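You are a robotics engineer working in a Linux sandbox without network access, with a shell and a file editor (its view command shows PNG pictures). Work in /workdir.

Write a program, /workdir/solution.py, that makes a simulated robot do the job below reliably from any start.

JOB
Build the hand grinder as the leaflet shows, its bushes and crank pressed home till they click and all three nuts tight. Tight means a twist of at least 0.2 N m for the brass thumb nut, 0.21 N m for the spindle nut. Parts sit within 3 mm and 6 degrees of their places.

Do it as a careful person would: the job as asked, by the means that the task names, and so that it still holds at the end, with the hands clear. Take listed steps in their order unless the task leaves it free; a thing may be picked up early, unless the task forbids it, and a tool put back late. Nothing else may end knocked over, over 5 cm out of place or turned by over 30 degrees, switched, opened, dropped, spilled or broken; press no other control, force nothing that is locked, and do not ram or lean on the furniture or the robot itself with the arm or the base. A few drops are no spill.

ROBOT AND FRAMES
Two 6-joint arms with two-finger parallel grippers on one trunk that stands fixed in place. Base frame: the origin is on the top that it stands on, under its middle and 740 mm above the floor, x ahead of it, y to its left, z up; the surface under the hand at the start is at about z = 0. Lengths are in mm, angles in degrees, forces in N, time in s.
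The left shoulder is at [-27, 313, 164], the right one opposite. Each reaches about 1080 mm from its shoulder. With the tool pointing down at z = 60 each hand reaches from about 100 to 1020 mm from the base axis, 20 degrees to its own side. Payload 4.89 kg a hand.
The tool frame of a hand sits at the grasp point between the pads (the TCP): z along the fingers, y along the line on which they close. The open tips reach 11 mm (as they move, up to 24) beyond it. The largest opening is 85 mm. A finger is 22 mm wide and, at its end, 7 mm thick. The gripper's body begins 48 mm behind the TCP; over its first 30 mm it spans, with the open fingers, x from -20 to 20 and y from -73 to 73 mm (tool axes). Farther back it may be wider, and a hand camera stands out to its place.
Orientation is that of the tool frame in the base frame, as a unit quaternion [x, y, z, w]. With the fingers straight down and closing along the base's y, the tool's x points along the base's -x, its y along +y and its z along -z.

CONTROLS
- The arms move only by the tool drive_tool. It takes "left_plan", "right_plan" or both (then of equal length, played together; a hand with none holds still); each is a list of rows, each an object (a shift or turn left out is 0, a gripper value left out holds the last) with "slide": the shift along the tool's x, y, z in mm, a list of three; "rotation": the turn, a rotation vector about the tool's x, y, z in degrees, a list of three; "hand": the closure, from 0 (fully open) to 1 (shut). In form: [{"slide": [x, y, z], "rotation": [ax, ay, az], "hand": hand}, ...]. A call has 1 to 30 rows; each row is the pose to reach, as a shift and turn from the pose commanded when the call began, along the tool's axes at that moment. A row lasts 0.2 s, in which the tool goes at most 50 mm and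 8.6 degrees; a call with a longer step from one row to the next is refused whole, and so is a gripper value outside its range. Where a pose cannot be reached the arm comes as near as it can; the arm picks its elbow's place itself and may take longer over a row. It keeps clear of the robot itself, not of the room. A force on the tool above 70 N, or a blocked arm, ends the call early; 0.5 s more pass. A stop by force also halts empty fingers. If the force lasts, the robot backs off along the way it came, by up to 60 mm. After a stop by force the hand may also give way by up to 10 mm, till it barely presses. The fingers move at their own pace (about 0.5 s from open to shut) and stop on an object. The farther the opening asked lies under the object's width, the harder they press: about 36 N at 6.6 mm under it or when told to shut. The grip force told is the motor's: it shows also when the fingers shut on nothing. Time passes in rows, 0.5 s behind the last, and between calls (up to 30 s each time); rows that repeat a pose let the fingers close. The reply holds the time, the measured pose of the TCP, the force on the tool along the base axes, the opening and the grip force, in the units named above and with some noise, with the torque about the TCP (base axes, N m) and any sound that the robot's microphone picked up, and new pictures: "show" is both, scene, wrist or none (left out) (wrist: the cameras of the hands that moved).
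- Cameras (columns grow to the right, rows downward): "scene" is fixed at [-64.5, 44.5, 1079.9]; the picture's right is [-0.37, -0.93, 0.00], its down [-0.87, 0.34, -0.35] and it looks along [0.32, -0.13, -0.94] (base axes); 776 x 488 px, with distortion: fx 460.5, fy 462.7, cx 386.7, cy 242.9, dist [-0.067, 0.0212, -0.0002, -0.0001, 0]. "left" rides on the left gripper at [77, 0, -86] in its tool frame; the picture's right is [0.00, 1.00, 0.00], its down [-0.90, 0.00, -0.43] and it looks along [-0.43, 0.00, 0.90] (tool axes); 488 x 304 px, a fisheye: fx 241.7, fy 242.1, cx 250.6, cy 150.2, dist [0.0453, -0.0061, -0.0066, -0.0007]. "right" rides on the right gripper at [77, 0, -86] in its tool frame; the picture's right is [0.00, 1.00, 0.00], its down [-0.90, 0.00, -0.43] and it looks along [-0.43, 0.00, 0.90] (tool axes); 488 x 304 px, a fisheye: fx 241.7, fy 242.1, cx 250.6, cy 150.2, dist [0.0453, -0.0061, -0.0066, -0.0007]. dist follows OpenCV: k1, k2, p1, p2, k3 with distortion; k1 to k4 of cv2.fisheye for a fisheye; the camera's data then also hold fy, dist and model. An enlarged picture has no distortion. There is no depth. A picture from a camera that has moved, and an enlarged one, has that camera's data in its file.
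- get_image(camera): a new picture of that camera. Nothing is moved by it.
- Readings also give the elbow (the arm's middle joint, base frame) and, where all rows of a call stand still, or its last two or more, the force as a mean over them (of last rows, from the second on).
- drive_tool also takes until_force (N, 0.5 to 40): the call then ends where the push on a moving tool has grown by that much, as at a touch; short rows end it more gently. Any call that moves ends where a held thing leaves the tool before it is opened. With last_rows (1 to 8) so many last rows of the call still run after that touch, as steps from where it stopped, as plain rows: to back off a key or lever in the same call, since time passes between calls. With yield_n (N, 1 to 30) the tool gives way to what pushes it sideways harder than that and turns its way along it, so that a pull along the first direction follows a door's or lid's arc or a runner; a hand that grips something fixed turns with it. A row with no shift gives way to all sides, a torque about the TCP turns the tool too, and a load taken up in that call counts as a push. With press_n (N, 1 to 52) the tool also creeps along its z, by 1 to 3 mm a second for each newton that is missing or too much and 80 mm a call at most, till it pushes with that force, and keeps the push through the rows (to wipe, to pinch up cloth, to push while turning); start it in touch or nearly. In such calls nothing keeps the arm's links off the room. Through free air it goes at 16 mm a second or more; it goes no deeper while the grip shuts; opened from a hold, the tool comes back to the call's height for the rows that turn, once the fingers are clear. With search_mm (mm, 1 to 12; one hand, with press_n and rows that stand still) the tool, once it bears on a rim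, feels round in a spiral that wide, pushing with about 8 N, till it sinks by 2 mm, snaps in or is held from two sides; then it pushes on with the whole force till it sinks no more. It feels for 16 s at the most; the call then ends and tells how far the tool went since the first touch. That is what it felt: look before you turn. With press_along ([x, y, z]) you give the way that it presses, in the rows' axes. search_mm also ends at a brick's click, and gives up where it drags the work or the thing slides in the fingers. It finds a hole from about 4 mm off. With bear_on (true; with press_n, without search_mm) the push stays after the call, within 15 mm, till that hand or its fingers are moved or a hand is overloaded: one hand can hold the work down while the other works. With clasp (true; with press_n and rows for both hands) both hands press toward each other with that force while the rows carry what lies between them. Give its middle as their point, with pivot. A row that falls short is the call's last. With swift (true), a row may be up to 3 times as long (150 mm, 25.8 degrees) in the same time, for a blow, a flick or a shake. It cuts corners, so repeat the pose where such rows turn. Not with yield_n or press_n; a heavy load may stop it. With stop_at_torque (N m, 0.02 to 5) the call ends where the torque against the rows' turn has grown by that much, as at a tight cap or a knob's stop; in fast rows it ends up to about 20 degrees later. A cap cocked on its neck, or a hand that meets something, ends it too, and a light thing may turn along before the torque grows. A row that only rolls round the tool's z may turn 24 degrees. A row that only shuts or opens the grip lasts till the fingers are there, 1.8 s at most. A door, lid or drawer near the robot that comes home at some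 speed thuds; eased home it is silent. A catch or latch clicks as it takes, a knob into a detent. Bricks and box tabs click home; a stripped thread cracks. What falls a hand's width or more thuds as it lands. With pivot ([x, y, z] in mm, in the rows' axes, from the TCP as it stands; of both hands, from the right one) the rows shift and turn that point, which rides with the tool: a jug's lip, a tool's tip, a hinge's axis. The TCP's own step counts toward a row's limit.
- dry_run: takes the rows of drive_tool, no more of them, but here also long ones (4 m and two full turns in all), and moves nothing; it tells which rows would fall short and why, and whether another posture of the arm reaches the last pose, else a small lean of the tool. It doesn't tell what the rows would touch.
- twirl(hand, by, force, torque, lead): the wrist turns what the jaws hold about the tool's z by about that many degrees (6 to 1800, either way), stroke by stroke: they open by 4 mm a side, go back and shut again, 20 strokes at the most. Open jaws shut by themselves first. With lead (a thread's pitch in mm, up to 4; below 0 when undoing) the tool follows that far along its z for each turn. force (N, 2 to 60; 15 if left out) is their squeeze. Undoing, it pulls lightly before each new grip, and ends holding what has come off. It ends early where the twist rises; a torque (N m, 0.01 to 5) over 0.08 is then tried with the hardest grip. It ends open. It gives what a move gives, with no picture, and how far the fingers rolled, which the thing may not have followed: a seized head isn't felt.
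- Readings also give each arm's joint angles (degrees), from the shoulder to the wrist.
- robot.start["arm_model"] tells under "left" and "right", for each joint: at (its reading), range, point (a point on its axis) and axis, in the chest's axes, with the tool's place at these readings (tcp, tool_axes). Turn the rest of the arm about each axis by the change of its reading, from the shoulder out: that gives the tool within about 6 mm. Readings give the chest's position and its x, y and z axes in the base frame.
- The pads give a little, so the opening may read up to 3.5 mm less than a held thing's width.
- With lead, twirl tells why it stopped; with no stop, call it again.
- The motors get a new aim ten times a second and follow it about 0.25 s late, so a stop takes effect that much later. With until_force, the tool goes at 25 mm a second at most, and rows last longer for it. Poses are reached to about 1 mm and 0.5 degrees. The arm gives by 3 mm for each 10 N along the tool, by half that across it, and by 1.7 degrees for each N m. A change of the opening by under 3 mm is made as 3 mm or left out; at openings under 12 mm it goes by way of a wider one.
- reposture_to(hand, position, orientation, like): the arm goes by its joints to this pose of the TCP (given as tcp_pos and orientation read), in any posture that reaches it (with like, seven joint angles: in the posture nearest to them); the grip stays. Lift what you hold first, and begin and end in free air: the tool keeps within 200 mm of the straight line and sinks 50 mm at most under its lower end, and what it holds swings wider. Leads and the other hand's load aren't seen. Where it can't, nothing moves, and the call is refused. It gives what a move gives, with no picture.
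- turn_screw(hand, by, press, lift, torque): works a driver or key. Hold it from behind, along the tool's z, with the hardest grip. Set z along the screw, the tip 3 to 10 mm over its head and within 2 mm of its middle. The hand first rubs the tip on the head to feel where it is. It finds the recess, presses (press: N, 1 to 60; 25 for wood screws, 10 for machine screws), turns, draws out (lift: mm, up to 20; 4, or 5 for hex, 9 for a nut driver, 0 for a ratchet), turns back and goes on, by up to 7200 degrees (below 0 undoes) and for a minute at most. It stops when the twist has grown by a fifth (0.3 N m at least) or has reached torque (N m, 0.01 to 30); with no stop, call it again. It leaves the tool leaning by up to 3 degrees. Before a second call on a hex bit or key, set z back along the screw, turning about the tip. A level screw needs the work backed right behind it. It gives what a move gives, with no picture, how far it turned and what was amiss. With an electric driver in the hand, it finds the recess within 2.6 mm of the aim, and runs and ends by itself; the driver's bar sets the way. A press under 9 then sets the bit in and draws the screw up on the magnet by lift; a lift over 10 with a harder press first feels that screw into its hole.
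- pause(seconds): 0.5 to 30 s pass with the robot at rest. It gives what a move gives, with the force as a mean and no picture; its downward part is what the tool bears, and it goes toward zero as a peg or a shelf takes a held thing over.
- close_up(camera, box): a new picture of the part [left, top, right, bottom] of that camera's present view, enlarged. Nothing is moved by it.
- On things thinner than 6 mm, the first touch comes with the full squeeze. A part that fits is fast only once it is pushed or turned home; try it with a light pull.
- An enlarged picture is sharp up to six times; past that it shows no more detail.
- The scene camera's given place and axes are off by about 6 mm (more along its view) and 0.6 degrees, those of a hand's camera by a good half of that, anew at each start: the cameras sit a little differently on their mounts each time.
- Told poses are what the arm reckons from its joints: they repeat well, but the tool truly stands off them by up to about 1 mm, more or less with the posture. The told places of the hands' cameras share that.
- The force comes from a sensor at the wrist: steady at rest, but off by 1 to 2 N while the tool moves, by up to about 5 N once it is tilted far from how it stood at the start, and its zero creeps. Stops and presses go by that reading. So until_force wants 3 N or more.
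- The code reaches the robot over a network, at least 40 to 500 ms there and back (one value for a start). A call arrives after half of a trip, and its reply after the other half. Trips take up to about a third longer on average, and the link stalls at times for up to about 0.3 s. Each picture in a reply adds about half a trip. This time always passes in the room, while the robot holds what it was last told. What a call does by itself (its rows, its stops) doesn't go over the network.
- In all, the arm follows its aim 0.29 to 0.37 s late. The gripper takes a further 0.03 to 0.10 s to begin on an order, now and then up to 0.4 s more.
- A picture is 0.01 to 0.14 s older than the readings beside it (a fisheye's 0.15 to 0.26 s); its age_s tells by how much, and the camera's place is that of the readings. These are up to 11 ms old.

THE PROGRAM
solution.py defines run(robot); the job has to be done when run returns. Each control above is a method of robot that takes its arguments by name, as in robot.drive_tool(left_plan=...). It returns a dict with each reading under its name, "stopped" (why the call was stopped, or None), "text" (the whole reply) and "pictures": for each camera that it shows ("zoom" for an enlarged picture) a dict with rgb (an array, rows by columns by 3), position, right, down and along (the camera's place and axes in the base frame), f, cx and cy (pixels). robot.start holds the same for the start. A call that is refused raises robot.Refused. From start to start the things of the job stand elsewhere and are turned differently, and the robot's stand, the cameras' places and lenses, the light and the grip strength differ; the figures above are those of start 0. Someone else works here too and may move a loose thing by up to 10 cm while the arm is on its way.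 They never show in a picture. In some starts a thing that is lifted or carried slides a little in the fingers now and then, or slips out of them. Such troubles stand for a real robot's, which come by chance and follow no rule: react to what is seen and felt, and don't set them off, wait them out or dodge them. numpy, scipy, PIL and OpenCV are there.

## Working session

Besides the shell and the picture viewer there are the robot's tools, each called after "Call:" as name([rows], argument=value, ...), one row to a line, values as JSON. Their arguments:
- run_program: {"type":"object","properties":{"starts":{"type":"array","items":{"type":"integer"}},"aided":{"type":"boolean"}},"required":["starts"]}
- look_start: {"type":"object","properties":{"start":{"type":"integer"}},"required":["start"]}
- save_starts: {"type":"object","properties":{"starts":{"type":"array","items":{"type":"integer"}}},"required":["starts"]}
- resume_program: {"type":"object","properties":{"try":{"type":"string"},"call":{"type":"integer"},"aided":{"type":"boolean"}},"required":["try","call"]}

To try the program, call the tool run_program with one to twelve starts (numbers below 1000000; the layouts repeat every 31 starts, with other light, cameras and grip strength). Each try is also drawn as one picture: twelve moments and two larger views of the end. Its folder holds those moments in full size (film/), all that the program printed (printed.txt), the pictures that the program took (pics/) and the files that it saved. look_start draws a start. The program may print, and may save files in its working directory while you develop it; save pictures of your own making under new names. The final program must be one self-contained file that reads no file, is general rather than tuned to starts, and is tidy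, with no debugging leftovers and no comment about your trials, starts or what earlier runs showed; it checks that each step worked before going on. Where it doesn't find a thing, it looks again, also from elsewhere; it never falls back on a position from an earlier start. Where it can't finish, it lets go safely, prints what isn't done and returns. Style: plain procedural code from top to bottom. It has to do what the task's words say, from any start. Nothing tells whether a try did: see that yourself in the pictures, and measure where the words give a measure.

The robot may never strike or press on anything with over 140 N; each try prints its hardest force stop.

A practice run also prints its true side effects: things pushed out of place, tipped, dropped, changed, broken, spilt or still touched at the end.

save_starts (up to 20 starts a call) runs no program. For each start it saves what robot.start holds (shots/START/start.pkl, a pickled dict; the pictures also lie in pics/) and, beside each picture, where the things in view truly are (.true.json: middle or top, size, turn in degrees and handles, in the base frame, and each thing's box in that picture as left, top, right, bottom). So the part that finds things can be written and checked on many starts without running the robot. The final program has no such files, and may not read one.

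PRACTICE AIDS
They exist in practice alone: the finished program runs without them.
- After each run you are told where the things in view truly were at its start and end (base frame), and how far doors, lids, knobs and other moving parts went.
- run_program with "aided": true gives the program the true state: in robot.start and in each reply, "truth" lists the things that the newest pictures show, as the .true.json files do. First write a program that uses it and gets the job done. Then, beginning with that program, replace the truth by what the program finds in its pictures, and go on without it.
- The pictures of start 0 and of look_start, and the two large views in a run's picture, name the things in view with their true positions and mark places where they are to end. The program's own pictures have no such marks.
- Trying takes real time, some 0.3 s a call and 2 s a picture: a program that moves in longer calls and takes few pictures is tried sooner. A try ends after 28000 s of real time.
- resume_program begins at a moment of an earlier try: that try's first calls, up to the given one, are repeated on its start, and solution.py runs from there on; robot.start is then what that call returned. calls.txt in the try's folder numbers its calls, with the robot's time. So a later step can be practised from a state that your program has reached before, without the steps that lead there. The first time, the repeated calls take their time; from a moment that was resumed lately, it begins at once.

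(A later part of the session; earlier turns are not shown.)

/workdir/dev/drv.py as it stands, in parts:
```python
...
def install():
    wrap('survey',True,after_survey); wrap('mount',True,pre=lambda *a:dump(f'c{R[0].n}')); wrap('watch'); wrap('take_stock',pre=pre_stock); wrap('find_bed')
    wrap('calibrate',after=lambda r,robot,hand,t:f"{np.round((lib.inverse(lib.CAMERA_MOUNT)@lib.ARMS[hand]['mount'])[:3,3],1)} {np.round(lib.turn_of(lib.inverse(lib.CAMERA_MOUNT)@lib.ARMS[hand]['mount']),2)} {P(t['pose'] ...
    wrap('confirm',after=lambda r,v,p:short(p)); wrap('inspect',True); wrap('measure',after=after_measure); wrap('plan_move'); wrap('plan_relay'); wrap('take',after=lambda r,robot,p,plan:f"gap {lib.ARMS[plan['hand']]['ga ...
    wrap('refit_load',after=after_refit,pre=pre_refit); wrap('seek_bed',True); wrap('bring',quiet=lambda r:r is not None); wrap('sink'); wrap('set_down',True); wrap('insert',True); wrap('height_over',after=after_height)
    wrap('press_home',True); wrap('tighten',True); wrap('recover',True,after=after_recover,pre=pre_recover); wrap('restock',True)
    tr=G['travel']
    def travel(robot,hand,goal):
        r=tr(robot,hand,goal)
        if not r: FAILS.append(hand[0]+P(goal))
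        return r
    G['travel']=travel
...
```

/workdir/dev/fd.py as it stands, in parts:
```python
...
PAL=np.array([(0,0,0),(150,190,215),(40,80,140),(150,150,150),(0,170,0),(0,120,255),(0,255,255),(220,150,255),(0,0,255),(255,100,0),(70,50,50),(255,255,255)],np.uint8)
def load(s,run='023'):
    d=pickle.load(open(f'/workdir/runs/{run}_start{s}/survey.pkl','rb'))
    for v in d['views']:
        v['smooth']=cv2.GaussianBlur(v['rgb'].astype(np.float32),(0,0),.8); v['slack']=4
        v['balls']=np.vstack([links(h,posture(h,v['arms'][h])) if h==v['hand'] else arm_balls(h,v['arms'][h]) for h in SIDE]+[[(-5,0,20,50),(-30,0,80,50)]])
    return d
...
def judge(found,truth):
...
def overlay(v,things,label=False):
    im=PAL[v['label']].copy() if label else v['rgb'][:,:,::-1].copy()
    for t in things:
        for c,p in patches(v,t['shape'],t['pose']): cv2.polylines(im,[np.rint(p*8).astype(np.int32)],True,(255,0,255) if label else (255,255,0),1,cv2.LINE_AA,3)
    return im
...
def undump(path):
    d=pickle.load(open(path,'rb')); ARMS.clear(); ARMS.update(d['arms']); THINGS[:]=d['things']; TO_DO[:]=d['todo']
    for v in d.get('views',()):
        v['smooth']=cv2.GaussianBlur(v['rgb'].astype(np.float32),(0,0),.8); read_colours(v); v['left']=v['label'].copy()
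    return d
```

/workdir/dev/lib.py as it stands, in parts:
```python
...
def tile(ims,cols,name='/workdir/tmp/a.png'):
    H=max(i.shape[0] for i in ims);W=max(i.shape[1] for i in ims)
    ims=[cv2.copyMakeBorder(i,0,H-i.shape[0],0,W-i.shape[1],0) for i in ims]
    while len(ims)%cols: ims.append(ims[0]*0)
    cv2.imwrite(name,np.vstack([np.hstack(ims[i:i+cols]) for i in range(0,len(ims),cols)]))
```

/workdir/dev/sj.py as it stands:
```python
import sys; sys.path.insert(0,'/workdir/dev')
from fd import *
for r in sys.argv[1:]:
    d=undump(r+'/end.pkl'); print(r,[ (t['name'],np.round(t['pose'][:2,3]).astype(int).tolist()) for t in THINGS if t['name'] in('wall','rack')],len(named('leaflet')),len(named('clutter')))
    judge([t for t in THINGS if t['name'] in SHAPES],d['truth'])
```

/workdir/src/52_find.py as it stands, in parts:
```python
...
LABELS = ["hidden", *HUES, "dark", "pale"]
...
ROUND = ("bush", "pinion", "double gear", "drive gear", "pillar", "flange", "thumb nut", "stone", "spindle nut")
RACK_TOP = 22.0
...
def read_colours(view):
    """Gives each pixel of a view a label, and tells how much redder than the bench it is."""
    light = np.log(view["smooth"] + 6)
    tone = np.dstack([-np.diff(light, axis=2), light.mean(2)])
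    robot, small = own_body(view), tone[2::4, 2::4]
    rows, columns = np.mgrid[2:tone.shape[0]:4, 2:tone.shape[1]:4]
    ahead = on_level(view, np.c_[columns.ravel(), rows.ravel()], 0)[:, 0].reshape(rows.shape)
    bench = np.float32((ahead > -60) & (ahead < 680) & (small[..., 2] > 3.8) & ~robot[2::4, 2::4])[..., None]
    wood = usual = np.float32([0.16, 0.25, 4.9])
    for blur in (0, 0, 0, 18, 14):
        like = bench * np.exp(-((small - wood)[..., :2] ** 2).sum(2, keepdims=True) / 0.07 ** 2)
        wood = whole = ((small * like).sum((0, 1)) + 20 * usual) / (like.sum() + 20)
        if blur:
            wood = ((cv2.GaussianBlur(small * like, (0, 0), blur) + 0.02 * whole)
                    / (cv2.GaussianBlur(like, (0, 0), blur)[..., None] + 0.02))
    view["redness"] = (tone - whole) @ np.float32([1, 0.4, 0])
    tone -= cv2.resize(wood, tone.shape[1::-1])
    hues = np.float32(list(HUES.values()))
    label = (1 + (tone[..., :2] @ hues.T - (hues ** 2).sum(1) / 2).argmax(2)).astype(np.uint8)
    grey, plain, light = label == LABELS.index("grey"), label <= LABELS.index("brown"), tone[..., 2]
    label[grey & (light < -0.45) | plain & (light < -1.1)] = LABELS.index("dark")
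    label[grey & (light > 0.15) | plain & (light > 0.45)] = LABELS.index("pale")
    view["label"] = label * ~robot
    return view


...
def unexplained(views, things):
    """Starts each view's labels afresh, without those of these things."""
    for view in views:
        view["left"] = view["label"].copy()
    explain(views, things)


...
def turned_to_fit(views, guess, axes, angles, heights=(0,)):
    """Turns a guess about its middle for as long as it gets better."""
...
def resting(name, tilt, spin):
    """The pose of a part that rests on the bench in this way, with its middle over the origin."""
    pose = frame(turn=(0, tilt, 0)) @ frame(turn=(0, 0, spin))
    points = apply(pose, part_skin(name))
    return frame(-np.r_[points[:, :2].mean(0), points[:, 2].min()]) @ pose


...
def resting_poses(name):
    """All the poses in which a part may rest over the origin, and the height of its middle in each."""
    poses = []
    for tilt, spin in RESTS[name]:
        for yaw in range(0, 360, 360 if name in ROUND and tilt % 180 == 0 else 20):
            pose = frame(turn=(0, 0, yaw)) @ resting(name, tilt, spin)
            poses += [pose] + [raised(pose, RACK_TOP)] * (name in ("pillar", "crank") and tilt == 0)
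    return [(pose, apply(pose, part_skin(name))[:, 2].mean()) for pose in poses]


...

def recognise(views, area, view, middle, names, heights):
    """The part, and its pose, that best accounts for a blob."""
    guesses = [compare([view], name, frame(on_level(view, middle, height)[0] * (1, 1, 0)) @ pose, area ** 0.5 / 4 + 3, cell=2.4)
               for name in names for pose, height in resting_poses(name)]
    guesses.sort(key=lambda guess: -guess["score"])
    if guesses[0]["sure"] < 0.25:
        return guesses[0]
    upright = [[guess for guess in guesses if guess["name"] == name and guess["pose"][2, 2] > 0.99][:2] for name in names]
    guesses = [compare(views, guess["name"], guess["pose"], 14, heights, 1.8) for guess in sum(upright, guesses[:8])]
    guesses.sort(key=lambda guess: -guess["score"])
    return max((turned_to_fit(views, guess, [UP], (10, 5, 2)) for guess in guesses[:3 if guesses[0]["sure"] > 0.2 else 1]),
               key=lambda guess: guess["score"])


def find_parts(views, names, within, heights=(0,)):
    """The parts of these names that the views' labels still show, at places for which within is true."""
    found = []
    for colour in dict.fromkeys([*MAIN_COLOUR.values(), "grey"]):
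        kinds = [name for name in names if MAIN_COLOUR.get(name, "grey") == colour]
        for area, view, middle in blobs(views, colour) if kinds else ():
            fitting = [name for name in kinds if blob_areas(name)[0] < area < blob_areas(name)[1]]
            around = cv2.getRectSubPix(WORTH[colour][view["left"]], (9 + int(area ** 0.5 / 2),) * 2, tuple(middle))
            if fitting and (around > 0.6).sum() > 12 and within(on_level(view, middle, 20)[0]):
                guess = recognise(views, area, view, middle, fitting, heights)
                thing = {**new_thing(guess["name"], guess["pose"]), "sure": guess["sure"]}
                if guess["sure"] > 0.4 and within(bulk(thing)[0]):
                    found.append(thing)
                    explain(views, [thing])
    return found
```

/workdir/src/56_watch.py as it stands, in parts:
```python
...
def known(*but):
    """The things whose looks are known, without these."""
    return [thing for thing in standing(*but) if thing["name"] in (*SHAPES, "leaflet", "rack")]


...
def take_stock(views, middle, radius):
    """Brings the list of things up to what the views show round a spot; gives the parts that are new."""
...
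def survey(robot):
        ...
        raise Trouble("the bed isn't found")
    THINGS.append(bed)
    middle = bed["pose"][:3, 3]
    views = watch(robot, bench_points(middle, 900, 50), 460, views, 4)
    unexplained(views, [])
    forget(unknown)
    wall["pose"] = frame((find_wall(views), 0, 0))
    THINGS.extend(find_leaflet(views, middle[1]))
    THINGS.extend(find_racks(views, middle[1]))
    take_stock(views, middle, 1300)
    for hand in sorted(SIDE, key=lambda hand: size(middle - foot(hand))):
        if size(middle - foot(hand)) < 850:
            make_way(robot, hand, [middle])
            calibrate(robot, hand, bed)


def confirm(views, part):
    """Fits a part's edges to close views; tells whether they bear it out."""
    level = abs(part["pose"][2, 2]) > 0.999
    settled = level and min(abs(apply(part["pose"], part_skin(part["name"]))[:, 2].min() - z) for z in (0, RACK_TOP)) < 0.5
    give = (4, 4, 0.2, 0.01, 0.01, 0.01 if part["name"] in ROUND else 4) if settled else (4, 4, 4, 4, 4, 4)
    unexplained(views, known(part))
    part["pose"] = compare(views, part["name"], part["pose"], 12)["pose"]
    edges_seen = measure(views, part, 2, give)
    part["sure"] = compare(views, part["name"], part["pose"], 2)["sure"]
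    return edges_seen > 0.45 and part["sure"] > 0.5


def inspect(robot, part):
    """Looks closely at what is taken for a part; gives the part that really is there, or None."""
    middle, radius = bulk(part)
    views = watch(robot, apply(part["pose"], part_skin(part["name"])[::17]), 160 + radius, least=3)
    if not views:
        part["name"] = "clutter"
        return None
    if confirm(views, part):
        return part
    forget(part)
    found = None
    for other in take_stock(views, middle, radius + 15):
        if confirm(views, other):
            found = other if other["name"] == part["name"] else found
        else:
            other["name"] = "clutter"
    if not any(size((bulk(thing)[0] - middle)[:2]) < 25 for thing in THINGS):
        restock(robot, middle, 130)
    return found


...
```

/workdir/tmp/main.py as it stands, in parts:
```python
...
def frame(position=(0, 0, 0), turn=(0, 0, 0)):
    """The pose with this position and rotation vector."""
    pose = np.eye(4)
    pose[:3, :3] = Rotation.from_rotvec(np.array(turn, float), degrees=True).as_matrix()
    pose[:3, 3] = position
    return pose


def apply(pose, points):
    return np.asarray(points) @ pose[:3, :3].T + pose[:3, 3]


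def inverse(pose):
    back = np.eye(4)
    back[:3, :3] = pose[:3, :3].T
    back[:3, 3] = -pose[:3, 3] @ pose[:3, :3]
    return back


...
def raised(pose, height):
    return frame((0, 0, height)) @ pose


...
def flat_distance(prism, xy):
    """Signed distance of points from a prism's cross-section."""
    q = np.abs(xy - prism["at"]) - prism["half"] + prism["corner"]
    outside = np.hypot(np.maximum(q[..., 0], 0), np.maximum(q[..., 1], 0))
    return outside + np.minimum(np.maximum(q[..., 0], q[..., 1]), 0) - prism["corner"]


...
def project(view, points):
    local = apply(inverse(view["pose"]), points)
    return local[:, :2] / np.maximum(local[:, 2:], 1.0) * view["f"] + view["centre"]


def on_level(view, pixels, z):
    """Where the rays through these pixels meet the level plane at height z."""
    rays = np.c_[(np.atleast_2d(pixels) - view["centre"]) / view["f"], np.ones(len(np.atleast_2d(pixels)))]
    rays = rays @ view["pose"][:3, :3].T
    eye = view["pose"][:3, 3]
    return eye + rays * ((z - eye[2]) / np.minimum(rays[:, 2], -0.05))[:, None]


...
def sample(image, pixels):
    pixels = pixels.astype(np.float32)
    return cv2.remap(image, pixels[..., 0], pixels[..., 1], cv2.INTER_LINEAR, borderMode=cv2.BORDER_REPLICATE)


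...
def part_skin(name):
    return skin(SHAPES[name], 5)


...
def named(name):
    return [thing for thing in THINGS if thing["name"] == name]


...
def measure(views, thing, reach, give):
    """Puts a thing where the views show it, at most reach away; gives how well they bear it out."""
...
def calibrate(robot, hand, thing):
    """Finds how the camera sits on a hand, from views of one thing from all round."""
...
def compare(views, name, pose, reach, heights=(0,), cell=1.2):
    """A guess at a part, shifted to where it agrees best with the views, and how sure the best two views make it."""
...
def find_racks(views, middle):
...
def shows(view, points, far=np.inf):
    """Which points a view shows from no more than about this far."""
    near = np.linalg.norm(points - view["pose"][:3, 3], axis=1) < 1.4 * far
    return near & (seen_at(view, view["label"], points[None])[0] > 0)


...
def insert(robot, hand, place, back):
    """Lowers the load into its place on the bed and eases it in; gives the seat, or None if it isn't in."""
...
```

```bash
cd /workdir; cut -c1-200 runs/031_start*/log.txt; python dev/sj.py runs/031_start*
```

```text
[0 0s] survey() 
[5 3s]  watch(76pts 460 2views 12) -> 3views   
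[8 6s]  watch(76pts 460 3views 12) -> 4views   
[27 38s]  watch(290pts 460 4views 8) -> 10views    !1 travels failed, first l(150.0,173.5,151.5 t110.5 y90)
[27 38s]  find_bed(10views) -> bed(283.3,29.4,0.0 t0.0 y92)s0.80   
[41 62s]  watch(360pts 460 10views 4) -> 14views    !6 travels failed, first r(-258.1,-373.2,151.5 t110.5 y-30)
[41 62s]  take_stock(14views [283, 29, 0] 1300) -> [bridge(400.2,39.7,-0.0 t0.0 y-93)s0.84 stone(50.1,-162.9,0.0 t0.0 y-10)s0.77 crank(428.8,-296.0,22.0 t0.0 y-90)s0.63 drive gear(353.4,531.1,0.0 t0.0
[60 96s]  calibrate(left bed(283.3,29.4,0.0 t0.0 y92)s0.80) -> True [-3.6 -0.5 -2.4] [ 0.4  -0.05  0.16] (280.8,29.5,0.0 t0.0 y91)  
[82 125s]  calibrate(right bed(280.8,29.5,0.0 t0.0 y91)s0.80) -> True [2.3 2.2 6.7] [ 0.23 -0.17  0.02] (280.8,29.7,0.0 t0.0 y91)  
[82 125s] survey -> None wall(756.0,0.0,0.0 t0.0 y0) bed(280.8,29.7,0.0 t0.0 y91)s0.80 leaflet(588.0,114.7,132.0 t70.0 y2) leaflet(684.0,117.3,132.0 t70.0 y2) rack(392.0,320.0,0.0 t0.0 y91) rack(424.0
[0 0s] survey() 
[5 3s]  watch(76pts 460 2views 12) -> 3views   
[8 6s]  watch(76pts 460 3views 12) -> 4views   
[31 47s]  watch(290pts 460 4views 8) -> 11views  cpu7  !27 travels failed, first l(212.5,149.6,368.0 t180.0 y145)
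[31 47s]  find_bed(11views) -> bed(254.9,105.6,0.0 t0.0 y-90)s0.80   
[50 79s]  watch(360pts 460 11views 4) -> 16views    !7 travels failed, first l(543.1,641.0,372.2 t170.5 y60)
[50 79s]  take_stock(16views [255, 106, 0] 1300) -> [bridge(382.4,134.4,-0.0 t0.0 y67)s0.72 stone(245.8,-76.2,-0.0 t0.0 y17)s0.85 crank(338.6,-321.5,22.0 t0.0 y-102)s0.64 thumb nut(592.5,565.3,12.9 t9
[69 118s]  calibrate(left bed(254.9,105.6,0.0 t0.0 y-90)s0.80) -> True [-0.4 -2.3 -2.6] [-0.33  0.    0.21] (255.9,105.1,0.0 t0.0 y-89)  
[91 151s]  calibrate(right bed(255.9,105.1,0.0 t0.0 y-89)s0.80) -> True [ 1.  -1.4  0. ] [ 0.06 -0.03 -0.05] (255.2,104.9,0.0 t0.0 y-89)  
[91 151s] survey -> None wall(696.0,0.0,0.0 t0.0 y0) bed(255.2,104.9,0.0 t0.0 y-89)s0.80 leaflet(536.0,69.3,132.0 t70.0 y-2) leaflet(632.0,66.7,132.0 t70.0 y-2) rack(348.0,-276.0,0.0 t0.0 y78) rack(37
runs/031_start12 [('wall', [756, 0]), ('rack', [392, 320]), ('rack', [424, -240])] 2 12
bed 0.80/1; bridge 0.84/4; stone 0.77/1; [EXTRA crank [429, -315, 50] t0 0.63]; drive  0.69/3; [EXTRA thumb nut [626, 513, 13] t90 0.52]; thumb  0.94/2; thumb  0.91/3 TILT 180 vs 0; bush 0.93/2; bush 0.87/1; bush 0.89/2; double 0.80/8 TILT 32 vs 0; [EXTRA double gear [664, -410, 24] t125 0.51]; tool r 0.54/2; [EXTRA tool rest [422, -125, 42] t180 0.47]; flange 0.84/3; flange 0.81/0; pinion 0.70/0; [EXTRA spindle nut [195, -390, 8] t0 0.89]
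   missing [('spacer pillar', [423.0, -126.0, 50.0]), ('spacer pillar', [424.0, -181.0, 50.0])]
runs/031_start7 [('wall', [696, 0]), ('rack', [348, -276]), ('rack', [372, 400])] 2 10
pinion 0.69/1; bed 0.80/0; bridge 0.72/1; stone 0.85/0; [EXTRA crank [335, -340, 50] t0 0.64]; [EXTRA thumb nut [586, 564, 13] t90 0.53]; thumb  0.80/2; [EXTRA thumb nut [206, 529, 7] t0 0.59]; thumb  0.54/2 TILT 90 vs 0; bush 0.93/0; bush 0.95/2; bush 0.90/1; double 0.93/5; [EXTRA double gear [598, -370, 31] t32 0.52]; [EXTRA double gear [602, 618, 31] t32 0.69]; tool r 0.56/1; [EXTRA double gear [608, 568, 34] t0 0.45]; [EXTRA pinion [345, 405, 11] t98 0.45]; [EXTRA pillar [-12, 497, 9] t90 0.57]; flange 0.91/1; flange 0.90/1; [EXTRA spindle nut [131, 155, 8] t0 0.82]; [EXTRA tool rest [362, -210, 42] t180 0.41]
   missing [('drive gear', [198.0, 534.0, 46.0]), ('spacer pillar', [374.0, -155.0, 50.0]), ('spacer pillar', [362.0, -209.0, 50.0])]
```

```bash
cd /workdir; python - <<'E'
p='/workdir/src/56_watch.py'; s=open(p).read()
s=s.replace('(*SHAPES, "leaflet", "rack")]','(*SHAPES, "leaflet")]')
s=s.replace('''    THINGS.extend(find_racks(views, middle[1]))
    take_stock(views, middle, 1300)
''','').replace('''            calibrate(robot, hand, bed)
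''','''            calibrate(robot, hand, bed)
    for view in views:
        view.update(pose=view["tool"] @ ARMS[view["hand"]]["mount"], slack=ARMS[view["hand"]]["slack"] + 0.5)
    THINGS.extend(find_racks(views, middle[1]))
    take_stock(views, middle, 1300)
''')
open(p,'w').write(s)
E
cat > tmp/q.py <<'E'
import sys; sys.path.insert(0,'/workdir/dev')
from fd import *
cv2.setNumThreads(1)
for r in sys.argv[1:]:
    e=pickle.load(open(r+'/end.pkl','rb')); d=undump(sorted(glob.glob(r+'/s[0-9]*.pkl'))[0]); V=d['views']
    for v in V: v.update(pose=v['tool']@e['arms'][v['hand']]['mount'],slack=2)
    THINGS[:]=[t for t in THINGS if t['name']!='rack']; THINGS.extend(find_racks(V,d['middle'][1]))
    take_stock(V,d['middle'],1300); judge([t for t in THINGS if t['name'] in SHAPES],e['truth'])
tile([overlay(v,known())[:300] for v in V[2:]],4)
E
python tmp/q.py runs/031_start12 runs/031_start7
```

```text
bed 0.80/2; bridge 0.82/1; stone 0.78/1; [EXTRA crank [432, -327, 13] t141 0.54]; drive  0.70/1; [EXTRA thumb nut [635, 515, 13] t90 0.54]; thumb  0.96/1; thumb  0.96/1; bush 0.92/1; bush 0.97/2; bush 0.96/1; double 0.84/3 TILT 32 vs 0; [EXTRA double gear [653, -412, 31] t32 0.41]; tool r 0.61/2; pillar 0.67/1; pillar 0.69/2; flange 0.86/2; flange 0.79/1; [EXTRA spindle nut [194, -389, 8] t0 0.89]; pinion 0.69/1
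   missing []
pinion 0.69/1; bed 0.80/1; bridge 0.75/1; stone 0.88/1; [EXTRA crank [334, -340, 50] t0 0.79]; [EXTRA thumb nut [585, 562, 13] t90 0.52]; thumb  0.83/0; [EXTRA thumb nut [207, 530, 13] t90 0.60]; [EXTRA thumb nut [224, 521, 13] t90 0.40]; thumb  0.58/1; bush 0.95/0; bush 0.96/0; bush 0.94/1; [EXTRA bush [382, 457, 10] t76 0.45]; double 0.89/4; [EXTRA double gear [599, -366, 31] t32 0.54]; [EXTRA double gear [603, 618, 31] t32 0.67]; tool r 0.57/1; [EXTRA double gear [604, 568, 31] t32 0.46]; [EXTRA pillar [-10, 498, 9] t90 0.57]; pillar 0.58/1; flange 0.93/2; flange 0.91/1; pillar 0.61/1; [EXTRA spindle nut [132, 157, 8] t0 0.83]
   missing [('drive gear', [198.0, 534.0, 46.0])]
```

View /workdir/tmp/a.png

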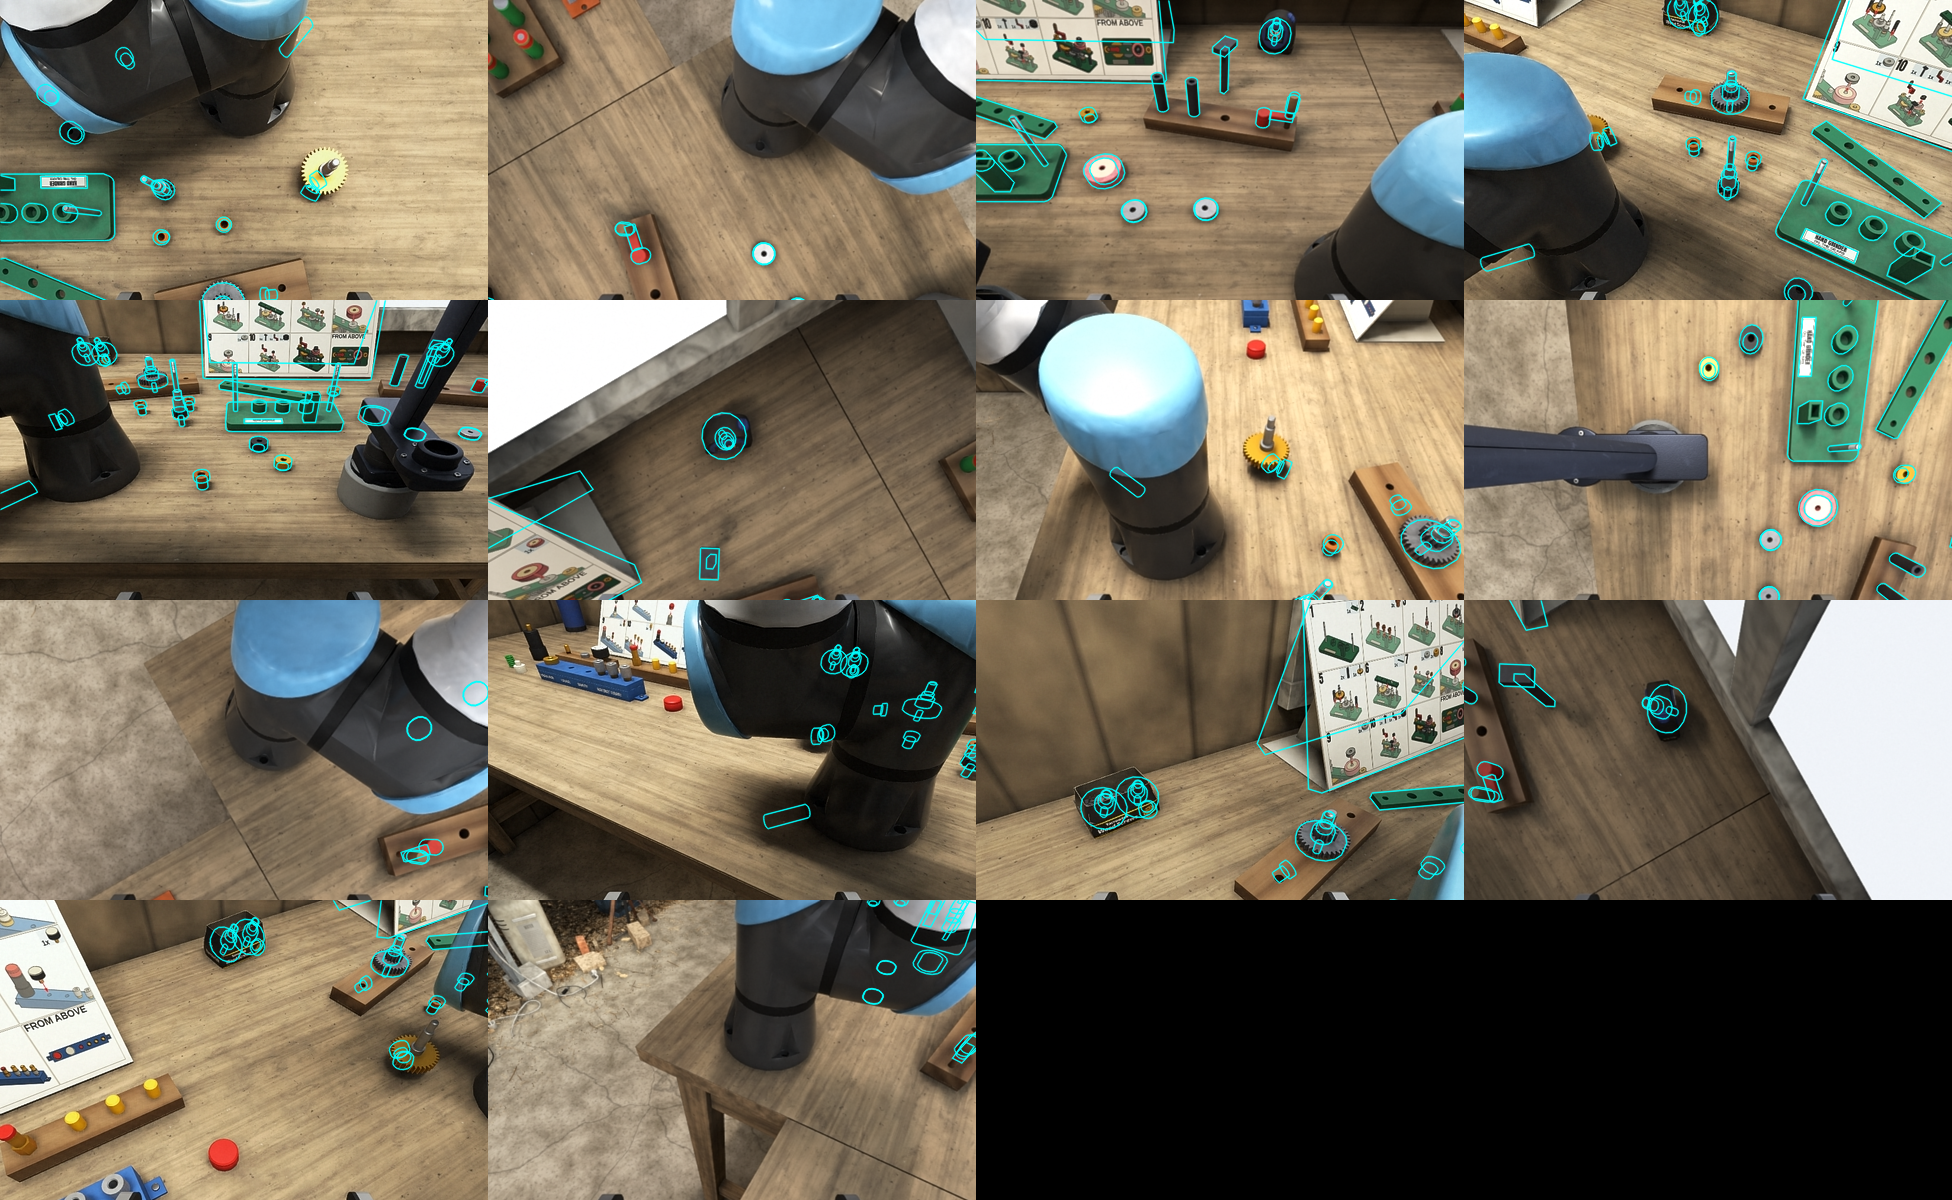

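```bash
cd /workdir; cat > tmp/q.py <<'E'
import sys; sys.path.insert(0,'/workdir/dev')
from fd import *
r='runs/031_start7'; d=undump(sorted(glob.glob(r+'/s[0-9]*.pkl'))[0]); V=d['views']
ims=[]
for v in V:
    c=np.array([198,534,41.])
    if shows(v,c[None]):
        p=project(v,[c+(20,0,0),c+(-20,0,0),c+(70,60,-41)]); print(np.round(sample(v['smooth'],p[None])[0]).tolist())
        p=project(v,[c])[0]; ims+=[cv2.resize(cv2.getRectSubPix(i,(120,120),tuple(p)),None,fx=2,fy=2,interpolation=0) for i in (v['rgb'][:,:,::-1].copy(),PAL[v['label']])]
print([compare(V,'drive gear',frame((198,534,0)),6)[k] for k in('score','sure')],[compare([v],'drive gear',frame((198,534,0)),6)['sure'] for v in V])
tile(ims,8)
E
python tmp/q.py
```

```text
[[241.0, 246.0, 162.0], [240.0, 245.0, 183.0], [210.0, 187.0, 146.0]]
[[248.0, 186.0, 50.0], [255.0, 199.0, 56.0], [249.0, 219.0, 170.0]]
[[137.0, 98.0, 31.0], [121.0, 86.0, 25.0], [140.0, 118.0, 87.0]]
[np.float64(3121.9335832595825), np.float64(0.35795220021365437)] [np.float64(0.0), np.float64(0.0), np.float64(-0.49475298886035546), np.float64(0.0), np.float64(0.0), np.float64(0.014020690495476378), np.float64(0.0), np.float64(0.0), np.float64(0.547160290069145), np.float64(0.0), np.float64(0.0), np.float64(0.004638901712002702), np.float64(0.1207164989312035), np.float64(0.0), np.float64(0.5136865266582156), np.float64(0.0)]
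```

View /workdir/tmp/a.png

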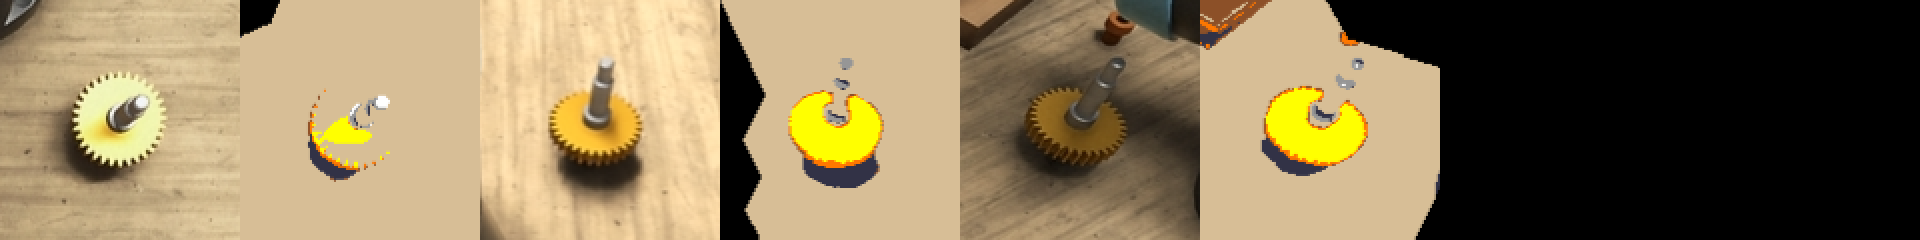

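```bash
cd /workdir; python - <<'E'
p='/workdir/src/52_find.py'; s=open(p).read()
s=s.replace('''    view["label"] = label * ~robot
''','''    label[(tone[..., 0] < -0.11) & (tone[..., 1] > 0) & (light > 0.08) & plain] = LABELS.index("yellow")
    view["label"] = label * ~robot
''')
s=s.replace('''def recognise(views, area, view, middle, names, heights):
    """The part, and its pose, that best accounts for a blob."""
''','''def levels(spot):
    """The heights at which a part may rest at a spot."""
    tops = [max(prism["high"] for prism in thing["shape"]) for thing in named("rack") + named("bed")
            if flat_distance(thing["shape"][0], apply(inverse(thing["pose"]), spot)[:2]) < 20]
    return tuple(range(0, int(min(max(tops + [0]), 30)) + 1, 2))


def merit(guess):
    """A guess's score, with a preference for upright parts."""
    return guess["score"] - 0.08 * abs(guess["score"]) * (guess["pose"][2, 2] < 0.99)


def recognise(views, area, view, middle, names):
    """The part, and its pose, that best accounts for a blob."""
    heights = levels(on_level(view, middle, 20)[0])
''').replace('''    return max((turned_to_fit(views, guess, [UP], (10, 5, 2)) for guess in guesses[:3 if guesses[0]["sure"] > 0.2 else 1]),
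               key=lambda guess: guess["score"])''','''    return max((turned_to_fit(views, guess, [UP], (10, 5, 2)) for guess in guesses[:3 if guesses[0]["sure"] > 0.2 else 1]),
               key=merit)''').replace('''for guess in sum(upright, guesses[:8])]
    guesses.sort(key=lambda guess: -guess["score"])''','''for guess in sum(upright, guesses[:8])]
    guesses.sort(key=merit, reverse=True)''').replace("def find_parts(views, names, within, heights=(0,)):","def find_parts(views, names, within):").replace("middle, fitting, heights)","middle, fitting)")
s=s.replace('''            pose = frame(turn=(0, 0, yaw)) @ resting(name, tilt, spin)
            poses += [pose] + [raised(pose, RACK_TOP)] * (name in ("pillar", "crank") and tilt == 0)
''','''            poses.append(frame(turn=(0, 0, yaw)) @ resting(name, tilt, spin))
''')
s=s.replace('''    guesses = [compare([view], name, frame(on_level(view, middle, height)[0] * (1, 1, 0)) @ pose, area ** 0.5 / 4 + 3, cell=2.4)
               for name in names for pose, height in resting_poses(name)]
''','''    guesses = [compare([view], name, frame(on_level(view, middle, height + heights[-1] / 2)[0] * (1, 1, 0)) @ pose,
                       area ** 0.5 / 4 + 3 + heights[-1] / 4, heights[::5], 2.4)
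               for name in names for pose, height in resting_poses(name)]
''').replace('''    guesses = [compare(views, guess["name"], guess["pose"], 14, heights, 1.8) for guess in sum(upright, guesses[:8])]''','''    guesses = [compare(views, guess["name"], grounded(guess["name"], guess["pose"]), 14 + heights[-1] / 2, heights, 1.8)
               for guess in sum(upright, guesses[:8])]''').replace('''def merit(guess):''','''def underside(name, pose):
    return apply(pose, part_skin(name))[:, 2].min()


def grounded(name, pose):
    return raised(pose, -underside(name, pose))


def merit(guess):''')
open(p,'w').write(s)
p='/workdir/src/56_watch.py'; s=open(p).read()
a=s.index('def confirm('); b=s.index('def inspect(')
s=s[:a]+'''def confirm(views, part):
    """Finds how a part lies in close views, by outline and then by edges; tells whether they bear it out."""
    name, middle, best = part["name"], apply(part["pose"], part_skin(part["name"]).mean(0)), (-np.inf,)
    heights, guesses = levels(middle), {}
    unexplained(views, known(part))
    for pose, _ in resting_poses(name):
        guess = compare(views, name, frame(middle * (1, 1, 0)) @ pose, 20, heights, 1.8)
        rest = tuple(np.round(pose[2, :3], 2))
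        guesses[rest] = max(guesses.get(rest, guess), guess, key=merit)
    guesses = [*sorted(guesses.values(), key=merit, reverse=True)[:2], compare(views, name, part["pose"], 6)]
    for guess in guesses:
        level = abs(guess["pose"][2, 2]) > 0.999
        if not (level and name in ROUND):
            guess = turned_to_fit(views, guess, [UP] if level else np.eye(3), (10, 5, 2))
        part["pose"], low = guess["pose"], underside(name, guess["pose"])
        firm = [z for z in (0, RACK_TOP) if level and abs(low - z) < 2.5]
        part["pose"] = raised(part["pose"], firm[0] - low if firm else 0)
        give = (4, 4, 0.3, 0.01, 0.01) if firm else (4, 4, 4, 1, 1) if level else (4, 4, 4, 4, 4)
        agreed = measure(views, part, 2, (*give, 0.01 if level and name in ROUND else 4))
        sure = compare(views, name, part["pose"], 2)["sure"]
        best = max(best, (agreed + sure / 2, agreed, sure, part["pose"]), key=lambda fitted: fitted[0])
        if agreed > 0.6 and sure > 0.6:
            break
    _, agreed, part["sure"], part["pose"] = best
    return agreed > 0.45 and part["sure"] > 0.35


'''+s[b:]
open(p,'w').write(s)
E
sed -i 's/^tile(.*//' tmp/q.py
cat > tmp/q.py <<'E'
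import sys; sys.path.insert(0,'/workdir/dev')
from fd import *
cv2.setNumThreads(1)
for r in sys.argv[1:]:
    e=pickle.load(open(r+'/end.pkl','rb')); d=undump(sorted(glob.glob(r+'/s[0-9]*.pkl'))[0]); V=d['views']
    for v in V: v.update(pose=v['tool']@e['arms'][v['hand']]['mount'],slack=2)
    THINGS[:]=[t for t in THINGS if t['name']!='rack']; THINGS.extend(find_racks(V,d['middle'][1]))
    t=time.time(); take_stock(V,d['middle'],1300); print(time.time()-t); judge([t for t in THINGS if t['name'] in SHAPES],e['truth'])
E
python tmp/q.py runs/031_start12 runs/031_start7
cat > solution.py <<'E'
import sys; sys.path.insert(0,'/workdir/dev')
import drv
def run(robot):
    drv.run(robot)
E
sed -i "s/wrap('confirm',after=lambda r,v,p:short(p))/wrap('confirm',after=lambda r,v,p:short(p)+' '+truth_note(p),pre=lambda v,p:dump(f'i{R[0].n}',views=[slim(x) for x in v],thing=p))/" dev/drv.py; sed -i "s/wrap('watch')/wrap('watch',quiet=lambda r:len(r)==2)/" dev/drv.py
```

```text
10.410594701766968
bed 0.80/2; bridge 0.82/1; stone 0.78/1; [EXTRA crank [428, -315, 48] t0 0.74]; drive  0.70/1; [EXTRA thumb nut [635, 515, 13] t90 0.54]; thumb  0.96/1; thumb  0.96/1; bush 0.92/1; bush 0.97/2; bush 0.96/1; double 0.89/2; [EXTRA double gear [653, -412, 31] t32 0.41]; tool r 0.61/2; pillar 0.69/1; flange 0.86/2; pillar 0.69/1; flange 0.79/1; [EXTRA spindle nut [194, -389, 8] t0 0.89]; pinion 0.69/1
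   missing []
12.422039270401001
pinion 0.69/1; bed 0.80/1; bridge 0.75/1; stone 0.88/1; [EXTRA crank [334, -341, 50] t0 0.80]; drive  0.54/2; [EXTRA thumb nut [585, 562, 13] t90 0.52]; thumb  0.83/0; thumb  0.91/1; bush 0.95/0; bush 0.96/0; bush 0.94/1; [EXTRA bush [383, 456, 10] t76 0.43]; double 0.92/1; [EXTRA double gear [599, -366, 31] t32 0.54]; [EXTRA double gear [603, 618, 31] t32 0.67]; tool r 0.57/1; [EXTRA double gear [604, 568, 31] t32 0.46]; [EXTRA pillar [-10, 498, 9] t90 0.57]; pillar 0.58/1; flange 0.93/2; flange 0.91/1; pillar 0.59/1; [EXTRA spindle nut [132, 157, 8] t0 0.83]
   missing []
```

Call:
run_program(starts=[12], aided=true)

```text
start 12: the program ran to its end; ended at 869 s after 487 calls; force stops 0; side effects: none; picture: runs/032_start12/film.png
truly, at the start (base frame, mm): grinder bed middle [290.0, 29.0, 49.0], turned 91.0 degrees; drive gear middle [356.0, 532.0, 46.0], turned 150.0 degrees; double gear middle [555.0, 402.0, 34.0], turned 173.0 degrees; pinion spindle middle [309.0, 234.0, 56.0], turned -105.0 degrees; spacer pillar middle [423.0, -126.0, 50.0], turned -89.0 degrees; spacer pillar middle [424.0, -181.0, 50.0], turned -89.0 degrees; bridge bar middle [398.0, 37.0, 5.0], turned -94.0 degrees; steel flange middle [170.0, -84.0, 4.0], turned -139.0 degrees; small grindstone middle [49.0, -163.0, 8.0], turned 101.0 degrees; steel flange middle [238.0, -270.0, 4.0], turned 58.0 degrees; tool rest middle [593.0, -326.0, 42.0], turned -47.0 degrees; bronze bush middle [231.0, 412.0, 11.0], turned 52.0 degrees; bronze bush middle [78.0, 249.0, 11.0], turned -88.0 degrees; bronze bush middle [148.0, 135.0, 11.0], turned -137.0 degrees; brass thumb nut middle [484.0, 47.0, 7.0], turned -20.0 degrees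; brass thumb nut middle [141.0, 82.0, 7.0], turned 151.0 degrees
truly, at the end (base frame, mm): grinder bed middle [289.0, 30.0, 49.0], turned 91.0 degrees; drive gear middle [282.0, -17.0, 66.0], turned 16.0 degrees; double gear middle [280.0, 29.0, 54.0], turned 112.0 degrees; pinion spindle middle [280.0, 75.0, 76.0], turned -137.0 degrees; spacer pillar middle [282.0, -63.0, 43.0], turned -58.0 degrees; bridge bar middle [281.0, 30.0, 76.0], turned -89.0 degrees; steel flange middle [170.0, -84.0, 4.0], turned -139.0 degrees; small grindstone middle [49.0, -163.0, 8.0], turned 101.0 degrees; steel flange middle [238.0, -270.0, 4.0], turned 58.0 degrees; tool rest middle [593.0, -326.0, 42.0], turned -47.0 degrees; brass thumb nut middle [279.0, 121.0, 88.0], turned -17.0 degrees; brass thumb nut middle [283.0, -64.0, 98.0], turned 127.0 degrees; spindle nut middle [194.0, -390.0, 8.0], turned 106.0 degrees; hand crank middle [427.0, -315.0, 50.0], turned 91.0 degrees; gear block middle [400.0, 320.0, 12.0], turned -90.0 degrees; peg block middle [425.0, -226.0, 18.0], turned -89.0 degrees
Stopped: the thumb nut can't be put down. Not done: thumb nut, flange, stone, flange, tool rest, crank, spindle nut.
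todo 7 robot 869s real 656s cpu 94s pics 107
```

```bash
cd /workdir; wc -l runs/032_start12/log.txt; cut -c1-170 runs/032_start12/log.txt | sed -n 10,75p
```

```text
268 runs/032_start12/log.txt
[83 113s] survey -> None wall(752.0,0.0,0.0 t0.0 y0) bed(280.9,29.6,0.0 t0.0 y91)s0.80 leaflet(588.0,110.7,132.0 t70.0 y2) leaflet(684.0,113.3,132.0 t70.0 y2) rack(396.0,
[83 113s] mount(bush [46 0 15]) 
[83 113s]  inspect(bush(148.6,135.6,0.0 t0.0 y0)s0.94) 
[92 141s]    measure(2views bush(148.6,133.8,0.0 t0.0 y0)s0.94 2 [6]) -> 0.69 (148.6,134.6,-0.5 t0.0 y-0)  
[92 141s]   confirm(2views bush(148.6,135.6,0.0 t0.0 y0)s0.94) -> True bush(148.6,134.6,-0.5 t0.0 y-0)s0.90 true[148.0, 135.0, 11.0] tilt0 yaw-137.0 z[0.0, 22.0]  
[92 141s]  inspect -> bush(148.6,134.6,-0.5 t0.0 y-0)s0.90   
[92 141s]  plan_move(bush(148.6,134.6,-0.5 t0.0 y-0)s0.90 [24] 26 []) -> plan[left c71 w22.6 b32 pitch0 tool(148.6,134.6,38.5 t180.0 y97)]  cpu4 
[98 154s]   measure(1views bush(148.6,134.6,-0.5 t0.0 y-0)s0.90 3 [6]) -> 0.83 (148.7,134.4,-0.5 t0.0 y0)  
[101 158s]  take(bush(148.6,134.6,-0.5 t0.0 y-0)s0.90 plan[left c71 w22.6 b32 pitch0 tool(148.6,134.6,38.5 t180.0 y97)]) -> True gap 22.7  
[102 160s]  insert(left [46 0 15] 32) 
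[105 163s]   refit_load(left) -> True moved [-0.3  0.3 -0.2] turned [ 0.  -0.9  0. ] gap 22.7  
[106 163s]   measure(1views bed(280.9,29.6,0.0 t0.0 y91)s0.80 0 [6]) -> 0.84 (281.5,29.4,0.1 t0.0 y91)  
[109 168s]    drive_tool left {'until_force': 8} p=[280.5, 74.9, 56.3] F=[0.5, 0.2, 0.2] T=[-0.06, 0.05, 0.01] gap=22.7 ["stopped in row 6 (left hand): the force on the t
[109 168s]   sink(left (280.5,75.0,54.7 t179.3 y143) 8) -> 1.65   
[109 168s]  insert -> (46.0,0.0,15.0 t0.0 y-45)   
[112 170s]   measure(1views bed(281.5,29.4,0.1 t0.0 y91)s0.80 0 [6]) -> 0.84 (281.1,29.3,0.1 t0.0 y91)  
[112 170s]   measure(1views bush(280.3,75.3,16.6 t0.0 y46)s0.90 0 [6]) -> 0.87 (280.3,75.2,16.7 t0.0 y46)  
[113 170s]  height_over(left bush(280.7,75.1,16.7 t0.3 y46)s0.90 (46.0,0.0,15.0 t0.0 y-45)) -> 1.64 true[280.0, 75.0, 28.0] tilt0 yaw-90.0 z[17.0, 39.0]  
[113 170s]  press_home(bush(280.3,75.2,16.7 t0.0 y46)s0.90 (46.0,0.0,15.0 t0.0 y-45)) 
[117 177s]   drive_tool left {'press_n': 35} p=[280.2, 75.3, 62.1] F=[-6.1, 5.9, 34.7] T=[0.19, 0.28, -0.05] gap=0.0 ['heard: snap'] 
[118 179s]  press_home -> left   
[118 179s] mount -> None  cpu7 
[118 179s] mount(bush [0 0 15]) 
[118 179s]  inspect(bush(76.9,249.8,-0.0 t0.0 y15)s0.96) 
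[124 185s]    measure(2views bush(76.9,249.8,0.0 t0.0 y0)s0.96 2 [6]) -> 0.83 (78.3,249.6,0.1 t0.0 y0)  
[124 185s]   confirm(2views bush(76.9,249.8,-0.0 t0.0 y15)s0.96) -> True bush(78.3,249.6,0.1 t0.0 y0)s0.86 true[78.0, 249.0, 11.0] tilt0 yaw-88.0 z[0.0, 22.0]  
[124 185s]  inspect -> bush(78.3,249.6,0.1 t0.0 y0)s0.86   
[124 185s]  plan_move(bush(78.3,249.6,0.1 t0.0 y0)s0.86 [24] 26 []) -> plan[right c75 w22.6 b32 pitch0 tool(78.3,249.6,39.1 t180.0 y-108)]   
[133 203s]   measure(1views bush(78.3,249.6,0.1 t0.0 y0)s0.86 3 [6]) -> 0.83 (77.4,249.9,0.1 t0.0 y0)  
[136 208s]  take(bush(78.3,249.6,0.1 t0.0 y0)s0.86 plan[right c75 w22.6 b32 pitch0 tool(78.3,249.6,39.1 t180.0 y-108)]) -> True gap 22.7  
[137 209s]  insert(right [0 0 15] 32) 
[140 214s]   refit_load(right) -> True moved [-0.4 -0.4 -0.1] turned [-0. -1. -0.] gap 22.4  
[141 214s]   measure(1views bed(281.1,29.3,0.1 t0.0 y91)s0.80 0 [6]) -> 0.86 (281.2,29.5,0.1 t0.0 y91)  
[144 219s]    drive_tool right {'until_force': 8} p=[281.0, 29.7, 56.4] F=[0.1, 0.0, 1.4] T=[0.05, -0.02, 0.0] gap=22.4 ["stopped in row 6 (right hand): the force on the 
[144 219s]   sink(right (281.3,29.7,54.2 t178.8 y-137) 8) -> 2.15   
[144 219s]  insert -> (0.0,0.0,15.0 t0.0 y-120)   
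[147 222s]   measure(1views bed(281.2,29.5,0.1 t0.0 y91)s0.80 0 [6]) -> 0.86 (281.0,29.5,0.3 t0.0 y91)  
[147 222s]   measure(1views bush(281.0,29.5,16.4 t0.0 y-29)s0.86 0 [6]) -> 0.90 (281.1,29.3,16.5 t0.2 y-29)  
[148 222s]  height_over(right bush(281.0,29.4,17.3 t0.1 y-29)s0.86 (0.0,0.0,15.0 t0.0 y-120)) -> 1.19 true[281.0, 29.0, 28.0] tilt0 yaw-117.0 z[17.0, 39.0]  
[148 222s]  press_home(bush(281.1,29.3,16.5 t0.2 y-29)s0.86 (0.0,0.0,15.0 t0.0 y-120)) 
[152 228s]   drive_tool right {'press_n': 35} p=[280.9, 29.3, 62.5] F=[-6.5, -8.5, 34.0] T=[-0.09, 0.11, 0.01] gap=0.0 ['heard: snap'] 
[153 230s]  press_home -> right   
[153 230s] mount -> None  cpu5 
[153 230s] mount(bush [-46 0 15]) 
[153 230s]  inspect(bush(230.7,411.8,0.0 t0.0 y-8)s0.92) 
[162 242s]    measure(2views bush(230.7,411.8,0.0 t0.0 y0)s0.92 2 [6]) -> 0.84 (230.7,412.1,-0.1 t0.0 y-0)  
[162 242s]   confirm(2views bush(230.7,411.8,0.0 t0.0 y-8)s0.92) -> True bush(230.7,412.1,-0.1 t0.0 y-0)s0.92 true[231.0, 412.0, 11.0] tilt0 yaw52.0 z[0.0, 22.0]  
[162 242s]  inspect -> bush(230.7,412.1,-0.1 t0.0 y-0)s0.92   
[162 242s]  plan_move(bush(230.7,412.1,-0.1 t0.0 y-0)s0.92 [24] 26 []) -> plan[left c107 w22.6 b32 pitch25 tool(233.8,412.9,41.3 t155.0 y-166)]   
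[168 250s]   measure(1views bush(230.7,412.1,-0.1 t0.0 y-0)s0.92 3 [6]) -> 0.89 (230.7,412.1,-0.1 t0.0 y-0)  
[171 255s]  take(bush(230.7,412.1,-0.1 t0.0 y-0)s0.92 plan[left c107 w22.6 b32 pitch25 tool(233.8,412.9,41.3 t155.0 y-166)]) -> True gap 22.7  
[172 257s]  insert(left [-46 0 15] 32) 
[176 264s]   refit_load(left) -> True moved [ 0.6  0.4 -0.7] turned [0.  0.2 0. ] gap 22.7  
[177 264s]   measure(1views bed(281.0,29.5,0.3 t0.0 y91)s0.80 0 [6]) -> 0.84 (280.9,30.0,0.4 t0.0 y91)  
[180 269s]    drive_tool left {'until_force': 8} p=[285.2, -15.3, 58.3] F=[-0.6, -0.1, -0.5] T=[-0.02, 0.0, 0.06] gap=22.4 ["stopped in row 6 (left hand): the force on th
[180 269s]   sink(left (285.1,-15.2,55.8 t155.5 y-165) 8) -> 2.51   
[180 269s]  insert -> (-46.0,0.0,15.0 t0.0 y-90)   
[183 272s]   measure(1views bed(280.9,30.0,0.4 t0.0 y91)s0.80 0 [6]) -> 0.79 (280.8,29.9,0.3 t0.0 y91)  
[183 272s]   measure(1views bush(281.6,-16.1,16.8 t0.0 y1)s0.92 0 [6]) -> 0.90 (281.8,-16.1,16.9 t0.1 y1)  
[184 272s]  height_over(left bush(281.8,-16.2,17.9 t0.1 y1)s0.92 (-46.0,0.0,15.0 t0.0 y-90)) -> 1.65 true[282.0, -17.0, 28.0] tilt0 yaw55.0 z[17.0, 39.0]  
[184 272s]  press_home(bush(281.8,-16.1,16.9 t0.1 y1)s0.92 (-46.0,0.0,15.0 t0.0 y-90)) 
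[188 280s]   drive_tool left {'press_n': 35} p=[281.6, -16.4, 61.9] F=[-6.7, 7.7, 34.7] T=[0.27, 0.14, 0.05] gap=0.0 ['heard: snap'] 
[189 281s]  press_home -> left   
[189 281s] mount -> None  cpu5 
[189 281s] mount(pinion [46 0 20]) 
[189 281s]  inspect(pinion(309.6,234.2,0.0 t0.0 y-10)s0.72) 
```

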